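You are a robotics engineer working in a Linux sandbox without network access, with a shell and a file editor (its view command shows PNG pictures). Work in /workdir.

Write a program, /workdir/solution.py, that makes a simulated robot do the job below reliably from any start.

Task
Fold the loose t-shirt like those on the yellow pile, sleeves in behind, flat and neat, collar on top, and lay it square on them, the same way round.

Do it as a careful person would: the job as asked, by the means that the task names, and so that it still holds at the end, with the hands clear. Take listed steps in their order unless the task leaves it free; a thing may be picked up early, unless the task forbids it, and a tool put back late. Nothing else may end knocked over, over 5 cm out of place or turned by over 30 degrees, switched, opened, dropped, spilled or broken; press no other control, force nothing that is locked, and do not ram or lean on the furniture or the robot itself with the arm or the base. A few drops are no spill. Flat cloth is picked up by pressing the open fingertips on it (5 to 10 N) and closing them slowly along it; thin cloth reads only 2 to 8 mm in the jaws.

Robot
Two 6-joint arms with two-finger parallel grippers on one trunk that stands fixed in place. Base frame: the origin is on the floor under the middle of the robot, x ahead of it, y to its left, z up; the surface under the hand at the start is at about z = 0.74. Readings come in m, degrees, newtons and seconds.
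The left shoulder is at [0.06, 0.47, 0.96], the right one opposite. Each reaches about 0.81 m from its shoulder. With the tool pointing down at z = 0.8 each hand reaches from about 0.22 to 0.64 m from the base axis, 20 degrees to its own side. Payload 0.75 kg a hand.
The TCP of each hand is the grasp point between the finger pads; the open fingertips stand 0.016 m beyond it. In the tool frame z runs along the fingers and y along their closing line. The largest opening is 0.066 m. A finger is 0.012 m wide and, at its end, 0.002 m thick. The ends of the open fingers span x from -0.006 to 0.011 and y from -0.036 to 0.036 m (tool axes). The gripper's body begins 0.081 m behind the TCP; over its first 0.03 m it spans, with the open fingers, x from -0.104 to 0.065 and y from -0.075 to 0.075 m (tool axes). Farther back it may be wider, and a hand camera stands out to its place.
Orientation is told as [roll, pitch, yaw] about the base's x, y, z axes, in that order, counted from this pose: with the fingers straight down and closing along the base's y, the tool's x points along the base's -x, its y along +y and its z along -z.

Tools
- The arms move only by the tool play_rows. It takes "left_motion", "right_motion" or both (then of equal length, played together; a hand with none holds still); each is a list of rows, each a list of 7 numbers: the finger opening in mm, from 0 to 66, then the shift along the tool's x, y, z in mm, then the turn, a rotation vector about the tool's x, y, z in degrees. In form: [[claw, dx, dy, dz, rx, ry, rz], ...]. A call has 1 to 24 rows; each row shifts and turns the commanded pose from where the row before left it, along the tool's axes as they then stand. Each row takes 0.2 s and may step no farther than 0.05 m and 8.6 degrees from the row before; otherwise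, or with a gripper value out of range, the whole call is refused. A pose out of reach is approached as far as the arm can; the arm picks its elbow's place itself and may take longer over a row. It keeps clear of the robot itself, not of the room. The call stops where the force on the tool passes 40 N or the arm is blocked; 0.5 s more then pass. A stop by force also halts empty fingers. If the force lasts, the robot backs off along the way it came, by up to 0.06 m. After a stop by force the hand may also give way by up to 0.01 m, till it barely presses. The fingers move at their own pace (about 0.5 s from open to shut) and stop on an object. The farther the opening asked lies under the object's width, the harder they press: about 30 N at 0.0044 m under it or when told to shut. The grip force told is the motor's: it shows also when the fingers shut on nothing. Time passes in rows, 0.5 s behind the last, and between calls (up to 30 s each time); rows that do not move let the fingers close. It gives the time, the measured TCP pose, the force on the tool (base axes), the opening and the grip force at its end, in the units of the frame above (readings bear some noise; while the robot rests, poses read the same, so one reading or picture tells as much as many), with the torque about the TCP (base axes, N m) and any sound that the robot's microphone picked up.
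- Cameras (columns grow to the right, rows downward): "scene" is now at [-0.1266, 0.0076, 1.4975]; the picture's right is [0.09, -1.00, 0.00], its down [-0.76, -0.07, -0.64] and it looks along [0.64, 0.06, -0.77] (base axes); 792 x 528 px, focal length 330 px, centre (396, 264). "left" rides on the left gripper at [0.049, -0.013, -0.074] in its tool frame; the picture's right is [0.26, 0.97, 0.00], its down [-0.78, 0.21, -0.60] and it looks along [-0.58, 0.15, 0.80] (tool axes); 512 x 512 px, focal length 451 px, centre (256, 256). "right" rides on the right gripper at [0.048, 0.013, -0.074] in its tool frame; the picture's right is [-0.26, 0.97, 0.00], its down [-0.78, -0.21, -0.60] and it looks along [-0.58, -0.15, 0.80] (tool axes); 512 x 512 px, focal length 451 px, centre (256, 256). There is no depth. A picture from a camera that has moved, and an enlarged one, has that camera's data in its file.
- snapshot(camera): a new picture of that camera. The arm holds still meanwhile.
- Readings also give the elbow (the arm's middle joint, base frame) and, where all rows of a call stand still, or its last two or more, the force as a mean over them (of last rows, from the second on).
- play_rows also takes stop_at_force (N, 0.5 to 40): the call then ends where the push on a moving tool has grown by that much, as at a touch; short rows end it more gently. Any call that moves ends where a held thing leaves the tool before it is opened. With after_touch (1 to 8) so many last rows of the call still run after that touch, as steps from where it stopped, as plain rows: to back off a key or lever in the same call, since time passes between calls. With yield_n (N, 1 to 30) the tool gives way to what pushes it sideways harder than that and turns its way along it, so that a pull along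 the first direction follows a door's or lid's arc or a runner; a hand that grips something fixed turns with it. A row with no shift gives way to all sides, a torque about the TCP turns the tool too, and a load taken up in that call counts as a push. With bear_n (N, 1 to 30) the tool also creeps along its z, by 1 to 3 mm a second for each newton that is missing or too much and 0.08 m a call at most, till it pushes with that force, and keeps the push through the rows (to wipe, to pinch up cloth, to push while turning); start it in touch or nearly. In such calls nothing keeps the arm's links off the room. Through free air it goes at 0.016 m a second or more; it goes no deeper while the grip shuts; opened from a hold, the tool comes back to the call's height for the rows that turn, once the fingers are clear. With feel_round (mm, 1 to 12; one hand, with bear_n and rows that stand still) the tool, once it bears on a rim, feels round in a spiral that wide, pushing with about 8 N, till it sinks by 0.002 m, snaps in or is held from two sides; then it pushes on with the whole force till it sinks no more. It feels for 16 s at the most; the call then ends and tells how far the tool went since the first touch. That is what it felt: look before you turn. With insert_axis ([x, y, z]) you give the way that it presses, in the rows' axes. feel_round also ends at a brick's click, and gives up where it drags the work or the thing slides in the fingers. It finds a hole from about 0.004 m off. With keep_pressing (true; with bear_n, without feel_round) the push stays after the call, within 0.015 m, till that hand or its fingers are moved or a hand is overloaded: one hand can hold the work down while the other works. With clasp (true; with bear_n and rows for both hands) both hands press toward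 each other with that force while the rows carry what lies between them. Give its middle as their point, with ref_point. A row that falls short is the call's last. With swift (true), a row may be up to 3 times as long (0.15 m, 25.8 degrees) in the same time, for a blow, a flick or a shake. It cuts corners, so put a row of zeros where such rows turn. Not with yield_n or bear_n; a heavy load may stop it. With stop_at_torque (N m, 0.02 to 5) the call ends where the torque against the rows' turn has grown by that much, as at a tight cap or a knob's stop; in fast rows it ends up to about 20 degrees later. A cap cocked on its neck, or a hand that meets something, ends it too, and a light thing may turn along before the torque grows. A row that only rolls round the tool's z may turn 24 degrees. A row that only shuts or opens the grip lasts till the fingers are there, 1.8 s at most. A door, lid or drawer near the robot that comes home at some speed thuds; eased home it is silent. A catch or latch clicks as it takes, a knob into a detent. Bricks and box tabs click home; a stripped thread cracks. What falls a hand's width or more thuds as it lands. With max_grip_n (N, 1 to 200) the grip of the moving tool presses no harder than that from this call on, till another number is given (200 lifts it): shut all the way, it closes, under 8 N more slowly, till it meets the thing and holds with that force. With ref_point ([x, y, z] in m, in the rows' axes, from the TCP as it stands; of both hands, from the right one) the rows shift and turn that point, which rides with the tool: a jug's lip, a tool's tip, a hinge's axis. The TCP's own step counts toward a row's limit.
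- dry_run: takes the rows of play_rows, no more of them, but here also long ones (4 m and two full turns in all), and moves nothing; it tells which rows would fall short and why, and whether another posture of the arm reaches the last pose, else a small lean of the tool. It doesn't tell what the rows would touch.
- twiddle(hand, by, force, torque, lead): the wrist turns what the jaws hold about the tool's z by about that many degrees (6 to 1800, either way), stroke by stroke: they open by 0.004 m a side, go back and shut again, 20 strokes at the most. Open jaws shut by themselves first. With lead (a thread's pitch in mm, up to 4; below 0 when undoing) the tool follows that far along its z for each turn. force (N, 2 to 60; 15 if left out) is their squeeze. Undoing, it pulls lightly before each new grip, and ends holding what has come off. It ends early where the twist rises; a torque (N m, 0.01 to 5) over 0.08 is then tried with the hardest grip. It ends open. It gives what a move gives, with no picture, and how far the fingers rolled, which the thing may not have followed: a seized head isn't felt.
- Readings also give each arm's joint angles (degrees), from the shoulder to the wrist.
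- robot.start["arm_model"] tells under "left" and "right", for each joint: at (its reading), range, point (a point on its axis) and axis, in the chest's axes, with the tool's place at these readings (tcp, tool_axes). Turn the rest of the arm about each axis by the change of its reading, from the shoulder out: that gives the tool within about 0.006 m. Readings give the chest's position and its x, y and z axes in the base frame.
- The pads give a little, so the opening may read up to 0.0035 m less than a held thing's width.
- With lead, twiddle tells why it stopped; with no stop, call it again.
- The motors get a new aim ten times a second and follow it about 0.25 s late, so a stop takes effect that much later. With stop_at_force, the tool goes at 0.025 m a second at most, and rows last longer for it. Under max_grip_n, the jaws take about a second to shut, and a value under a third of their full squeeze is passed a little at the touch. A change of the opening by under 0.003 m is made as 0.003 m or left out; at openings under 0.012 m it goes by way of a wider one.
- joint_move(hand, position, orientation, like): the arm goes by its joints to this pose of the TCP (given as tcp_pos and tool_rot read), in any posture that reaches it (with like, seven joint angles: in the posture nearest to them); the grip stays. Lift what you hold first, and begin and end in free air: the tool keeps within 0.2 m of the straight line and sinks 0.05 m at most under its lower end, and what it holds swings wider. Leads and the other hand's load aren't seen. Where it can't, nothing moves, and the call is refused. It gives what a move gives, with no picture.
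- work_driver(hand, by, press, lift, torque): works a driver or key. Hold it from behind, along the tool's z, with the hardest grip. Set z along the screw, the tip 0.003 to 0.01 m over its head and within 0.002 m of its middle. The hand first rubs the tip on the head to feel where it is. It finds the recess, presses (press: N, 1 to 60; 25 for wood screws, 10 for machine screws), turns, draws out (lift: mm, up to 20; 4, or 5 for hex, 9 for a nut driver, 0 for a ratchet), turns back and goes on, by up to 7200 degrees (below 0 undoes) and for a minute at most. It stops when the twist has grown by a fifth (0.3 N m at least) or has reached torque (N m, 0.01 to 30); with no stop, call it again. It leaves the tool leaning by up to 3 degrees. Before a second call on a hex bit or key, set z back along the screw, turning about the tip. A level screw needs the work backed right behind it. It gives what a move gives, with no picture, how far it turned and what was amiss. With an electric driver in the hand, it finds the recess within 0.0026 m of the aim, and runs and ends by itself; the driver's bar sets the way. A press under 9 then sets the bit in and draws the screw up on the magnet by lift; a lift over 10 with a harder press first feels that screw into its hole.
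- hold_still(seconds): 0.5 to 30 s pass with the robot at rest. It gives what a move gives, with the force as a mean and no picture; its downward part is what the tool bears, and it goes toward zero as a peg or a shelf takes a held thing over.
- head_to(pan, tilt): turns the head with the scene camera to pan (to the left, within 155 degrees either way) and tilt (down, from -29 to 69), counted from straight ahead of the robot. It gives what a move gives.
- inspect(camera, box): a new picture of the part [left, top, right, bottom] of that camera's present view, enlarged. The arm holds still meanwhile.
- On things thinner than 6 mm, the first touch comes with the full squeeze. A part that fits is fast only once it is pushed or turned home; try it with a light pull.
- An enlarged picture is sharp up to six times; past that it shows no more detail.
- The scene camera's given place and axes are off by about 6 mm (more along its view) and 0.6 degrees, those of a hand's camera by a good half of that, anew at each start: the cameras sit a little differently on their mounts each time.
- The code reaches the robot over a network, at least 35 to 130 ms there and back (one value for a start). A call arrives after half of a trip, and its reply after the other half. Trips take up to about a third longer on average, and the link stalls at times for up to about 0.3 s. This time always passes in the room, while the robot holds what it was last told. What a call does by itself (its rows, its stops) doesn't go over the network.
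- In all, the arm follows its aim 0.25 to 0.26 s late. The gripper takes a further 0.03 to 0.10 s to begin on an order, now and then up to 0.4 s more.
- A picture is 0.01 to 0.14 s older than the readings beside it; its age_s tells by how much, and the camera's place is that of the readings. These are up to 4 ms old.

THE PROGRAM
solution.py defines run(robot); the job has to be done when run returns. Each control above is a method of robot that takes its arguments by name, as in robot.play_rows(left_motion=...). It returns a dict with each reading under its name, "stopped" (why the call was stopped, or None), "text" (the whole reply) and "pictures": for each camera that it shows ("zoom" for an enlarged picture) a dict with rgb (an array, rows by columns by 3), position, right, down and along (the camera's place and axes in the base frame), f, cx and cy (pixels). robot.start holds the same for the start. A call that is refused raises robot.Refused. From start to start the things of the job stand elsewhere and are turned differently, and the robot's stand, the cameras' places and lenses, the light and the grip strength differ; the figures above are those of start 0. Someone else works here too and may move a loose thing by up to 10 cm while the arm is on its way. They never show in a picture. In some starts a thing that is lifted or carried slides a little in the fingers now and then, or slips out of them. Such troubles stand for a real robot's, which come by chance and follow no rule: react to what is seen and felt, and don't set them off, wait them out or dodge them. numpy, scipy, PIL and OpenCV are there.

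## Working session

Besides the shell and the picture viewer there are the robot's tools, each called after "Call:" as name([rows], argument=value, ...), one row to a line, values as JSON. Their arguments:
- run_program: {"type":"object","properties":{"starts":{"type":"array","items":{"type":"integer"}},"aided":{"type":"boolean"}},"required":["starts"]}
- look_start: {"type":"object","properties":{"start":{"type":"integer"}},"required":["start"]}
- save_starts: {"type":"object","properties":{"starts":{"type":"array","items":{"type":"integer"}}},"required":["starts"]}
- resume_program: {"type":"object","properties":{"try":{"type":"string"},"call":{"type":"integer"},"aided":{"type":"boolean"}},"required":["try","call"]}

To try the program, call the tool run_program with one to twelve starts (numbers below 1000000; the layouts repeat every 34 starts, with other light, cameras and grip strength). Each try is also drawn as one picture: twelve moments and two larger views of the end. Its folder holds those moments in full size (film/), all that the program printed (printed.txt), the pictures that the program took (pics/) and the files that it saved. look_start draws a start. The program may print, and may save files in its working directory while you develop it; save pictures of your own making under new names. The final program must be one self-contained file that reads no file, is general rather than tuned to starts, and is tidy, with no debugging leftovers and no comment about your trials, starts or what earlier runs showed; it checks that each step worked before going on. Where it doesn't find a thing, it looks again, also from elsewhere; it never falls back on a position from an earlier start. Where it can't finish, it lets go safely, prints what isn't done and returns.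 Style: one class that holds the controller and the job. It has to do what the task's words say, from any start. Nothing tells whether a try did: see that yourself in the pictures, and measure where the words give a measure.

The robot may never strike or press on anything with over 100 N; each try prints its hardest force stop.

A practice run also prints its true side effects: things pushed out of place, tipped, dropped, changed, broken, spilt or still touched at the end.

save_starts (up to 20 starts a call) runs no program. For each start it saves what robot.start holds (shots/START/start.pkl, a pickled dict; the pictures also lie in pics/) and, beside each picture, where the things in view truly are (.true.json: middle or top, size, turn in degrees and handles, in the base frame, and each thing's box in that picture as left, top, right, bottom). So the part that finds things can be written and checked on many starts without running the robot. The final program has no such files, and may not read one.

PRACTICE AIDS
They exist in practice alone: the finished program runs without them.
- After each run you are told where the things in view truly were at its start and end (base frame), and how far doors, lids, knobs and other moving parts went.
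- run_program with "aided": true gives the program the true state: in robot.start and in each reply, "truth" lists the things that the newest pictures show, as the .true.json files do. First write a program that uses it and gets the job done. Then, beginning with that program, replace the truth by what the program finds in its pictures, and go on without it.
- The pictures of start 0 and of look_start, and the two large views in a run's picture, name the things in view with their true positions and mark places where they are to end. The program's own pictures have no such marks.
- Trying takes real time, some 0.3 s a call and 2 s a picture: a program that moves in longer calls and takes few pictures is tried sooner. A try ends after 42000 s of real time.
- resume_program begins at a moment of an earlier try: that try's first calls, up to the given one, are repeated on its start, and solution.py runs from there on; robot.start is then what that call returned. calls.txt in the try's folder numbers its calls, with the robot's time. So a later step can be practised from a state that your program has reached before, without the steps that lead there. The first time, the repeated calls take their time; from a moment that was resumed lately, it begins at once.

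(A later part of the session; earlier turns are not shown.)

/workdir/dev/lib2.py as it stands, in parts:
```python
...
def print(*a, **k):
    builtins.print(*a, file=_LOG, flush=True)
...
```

View /workdir/view/a.png

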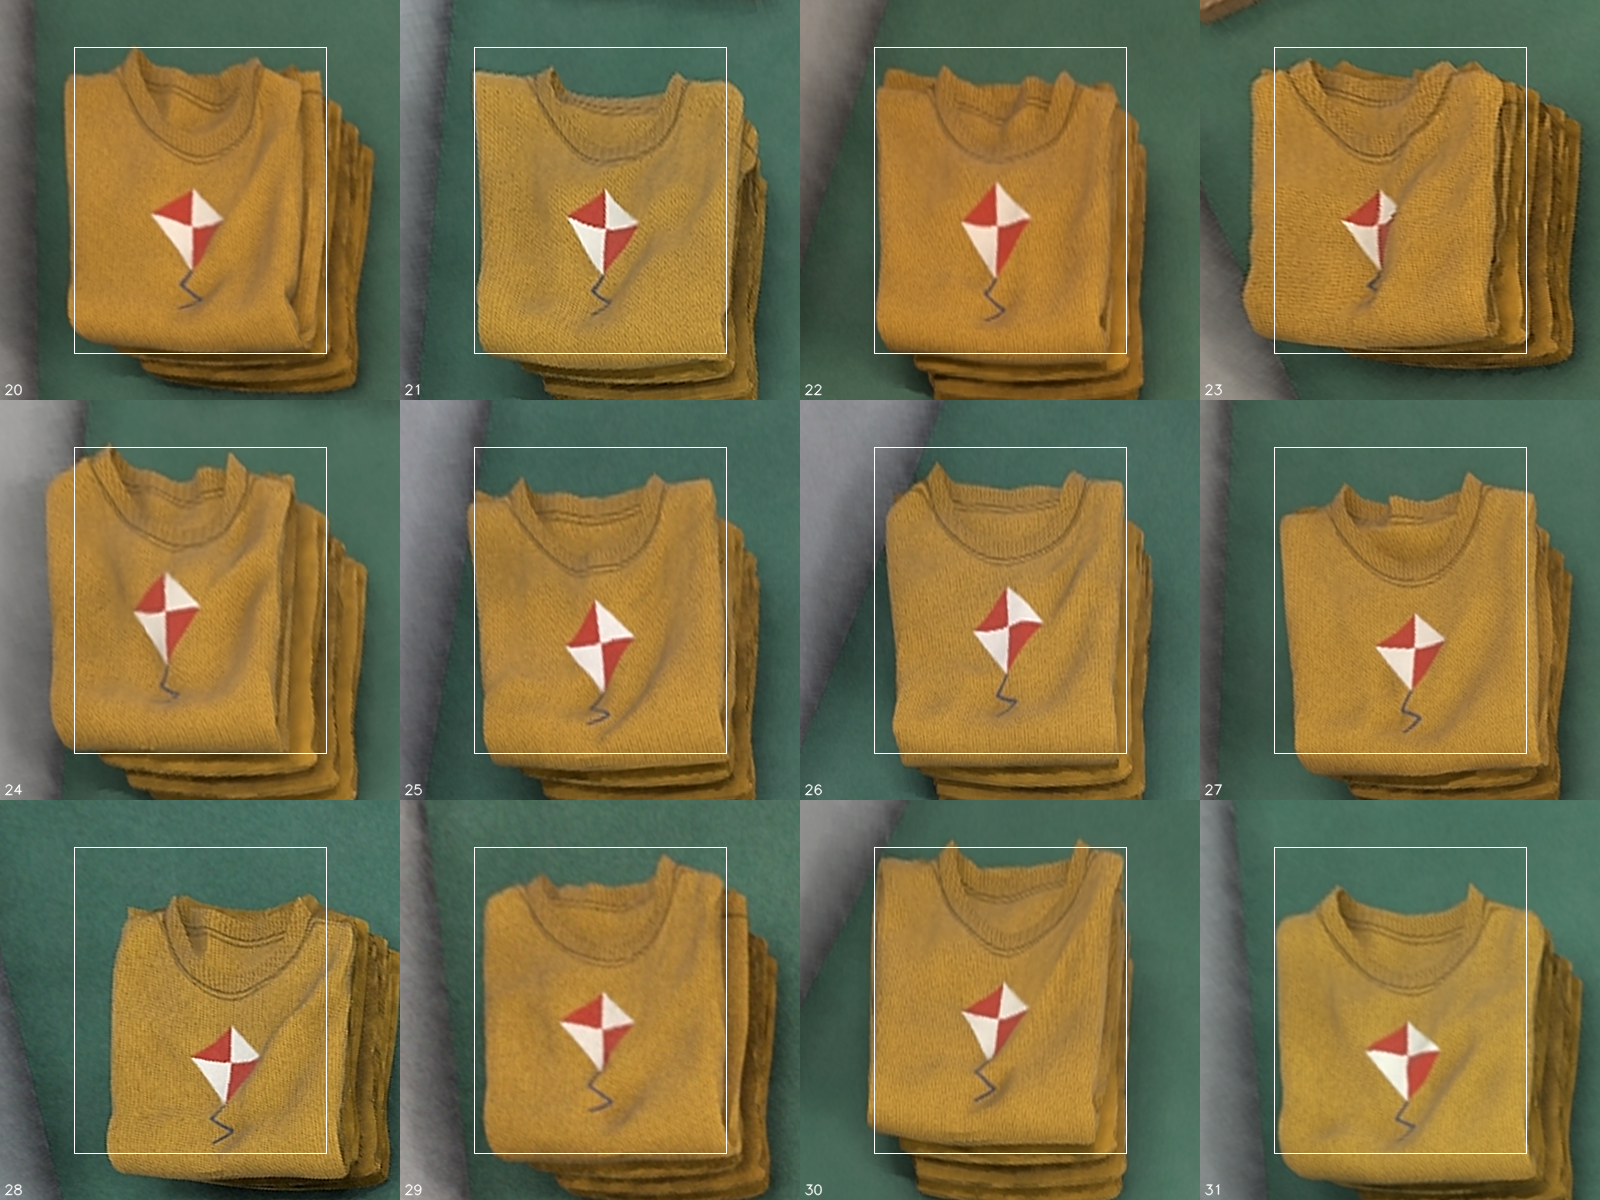

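```bash
cd /workdir; cp solution.py dev/solution22.py; cp dev/solution20.py solution.py; cmp solution.py runs/020_start31/solution.py && echo identical; python3 -c "
import ast; t=ast.parse(open('solution.py').read()); print([n.name for n in t.body if isinstance(n,ast.ClassDef)], t.body[-1].name)"; grep -n -E "open\(|imread|imwrite|pickle|truth|print\(|# dev|note\(" solution.py; wc -l solution.py
```

```text
identical
['Unfinished', 'Setback', 'Bite', 'ShirtFolder'] run
174:def find_print(pic, centre, z, cell=0.002):
554:    def find_open(self, folded=0):
806:        frame = self.bring(lambda: self.find_open(1), (0.337, -0.18, 90), (0.018, 0.035, 6),
911:        mark = find_print(pic, self.pile, top + 0.03)
988:        mark = find_print(self.pic, self.pile, TABLE + self.size[2])
1052:                print(f"Not done: {failure}, as {reason}.")
1057 solution.py
```

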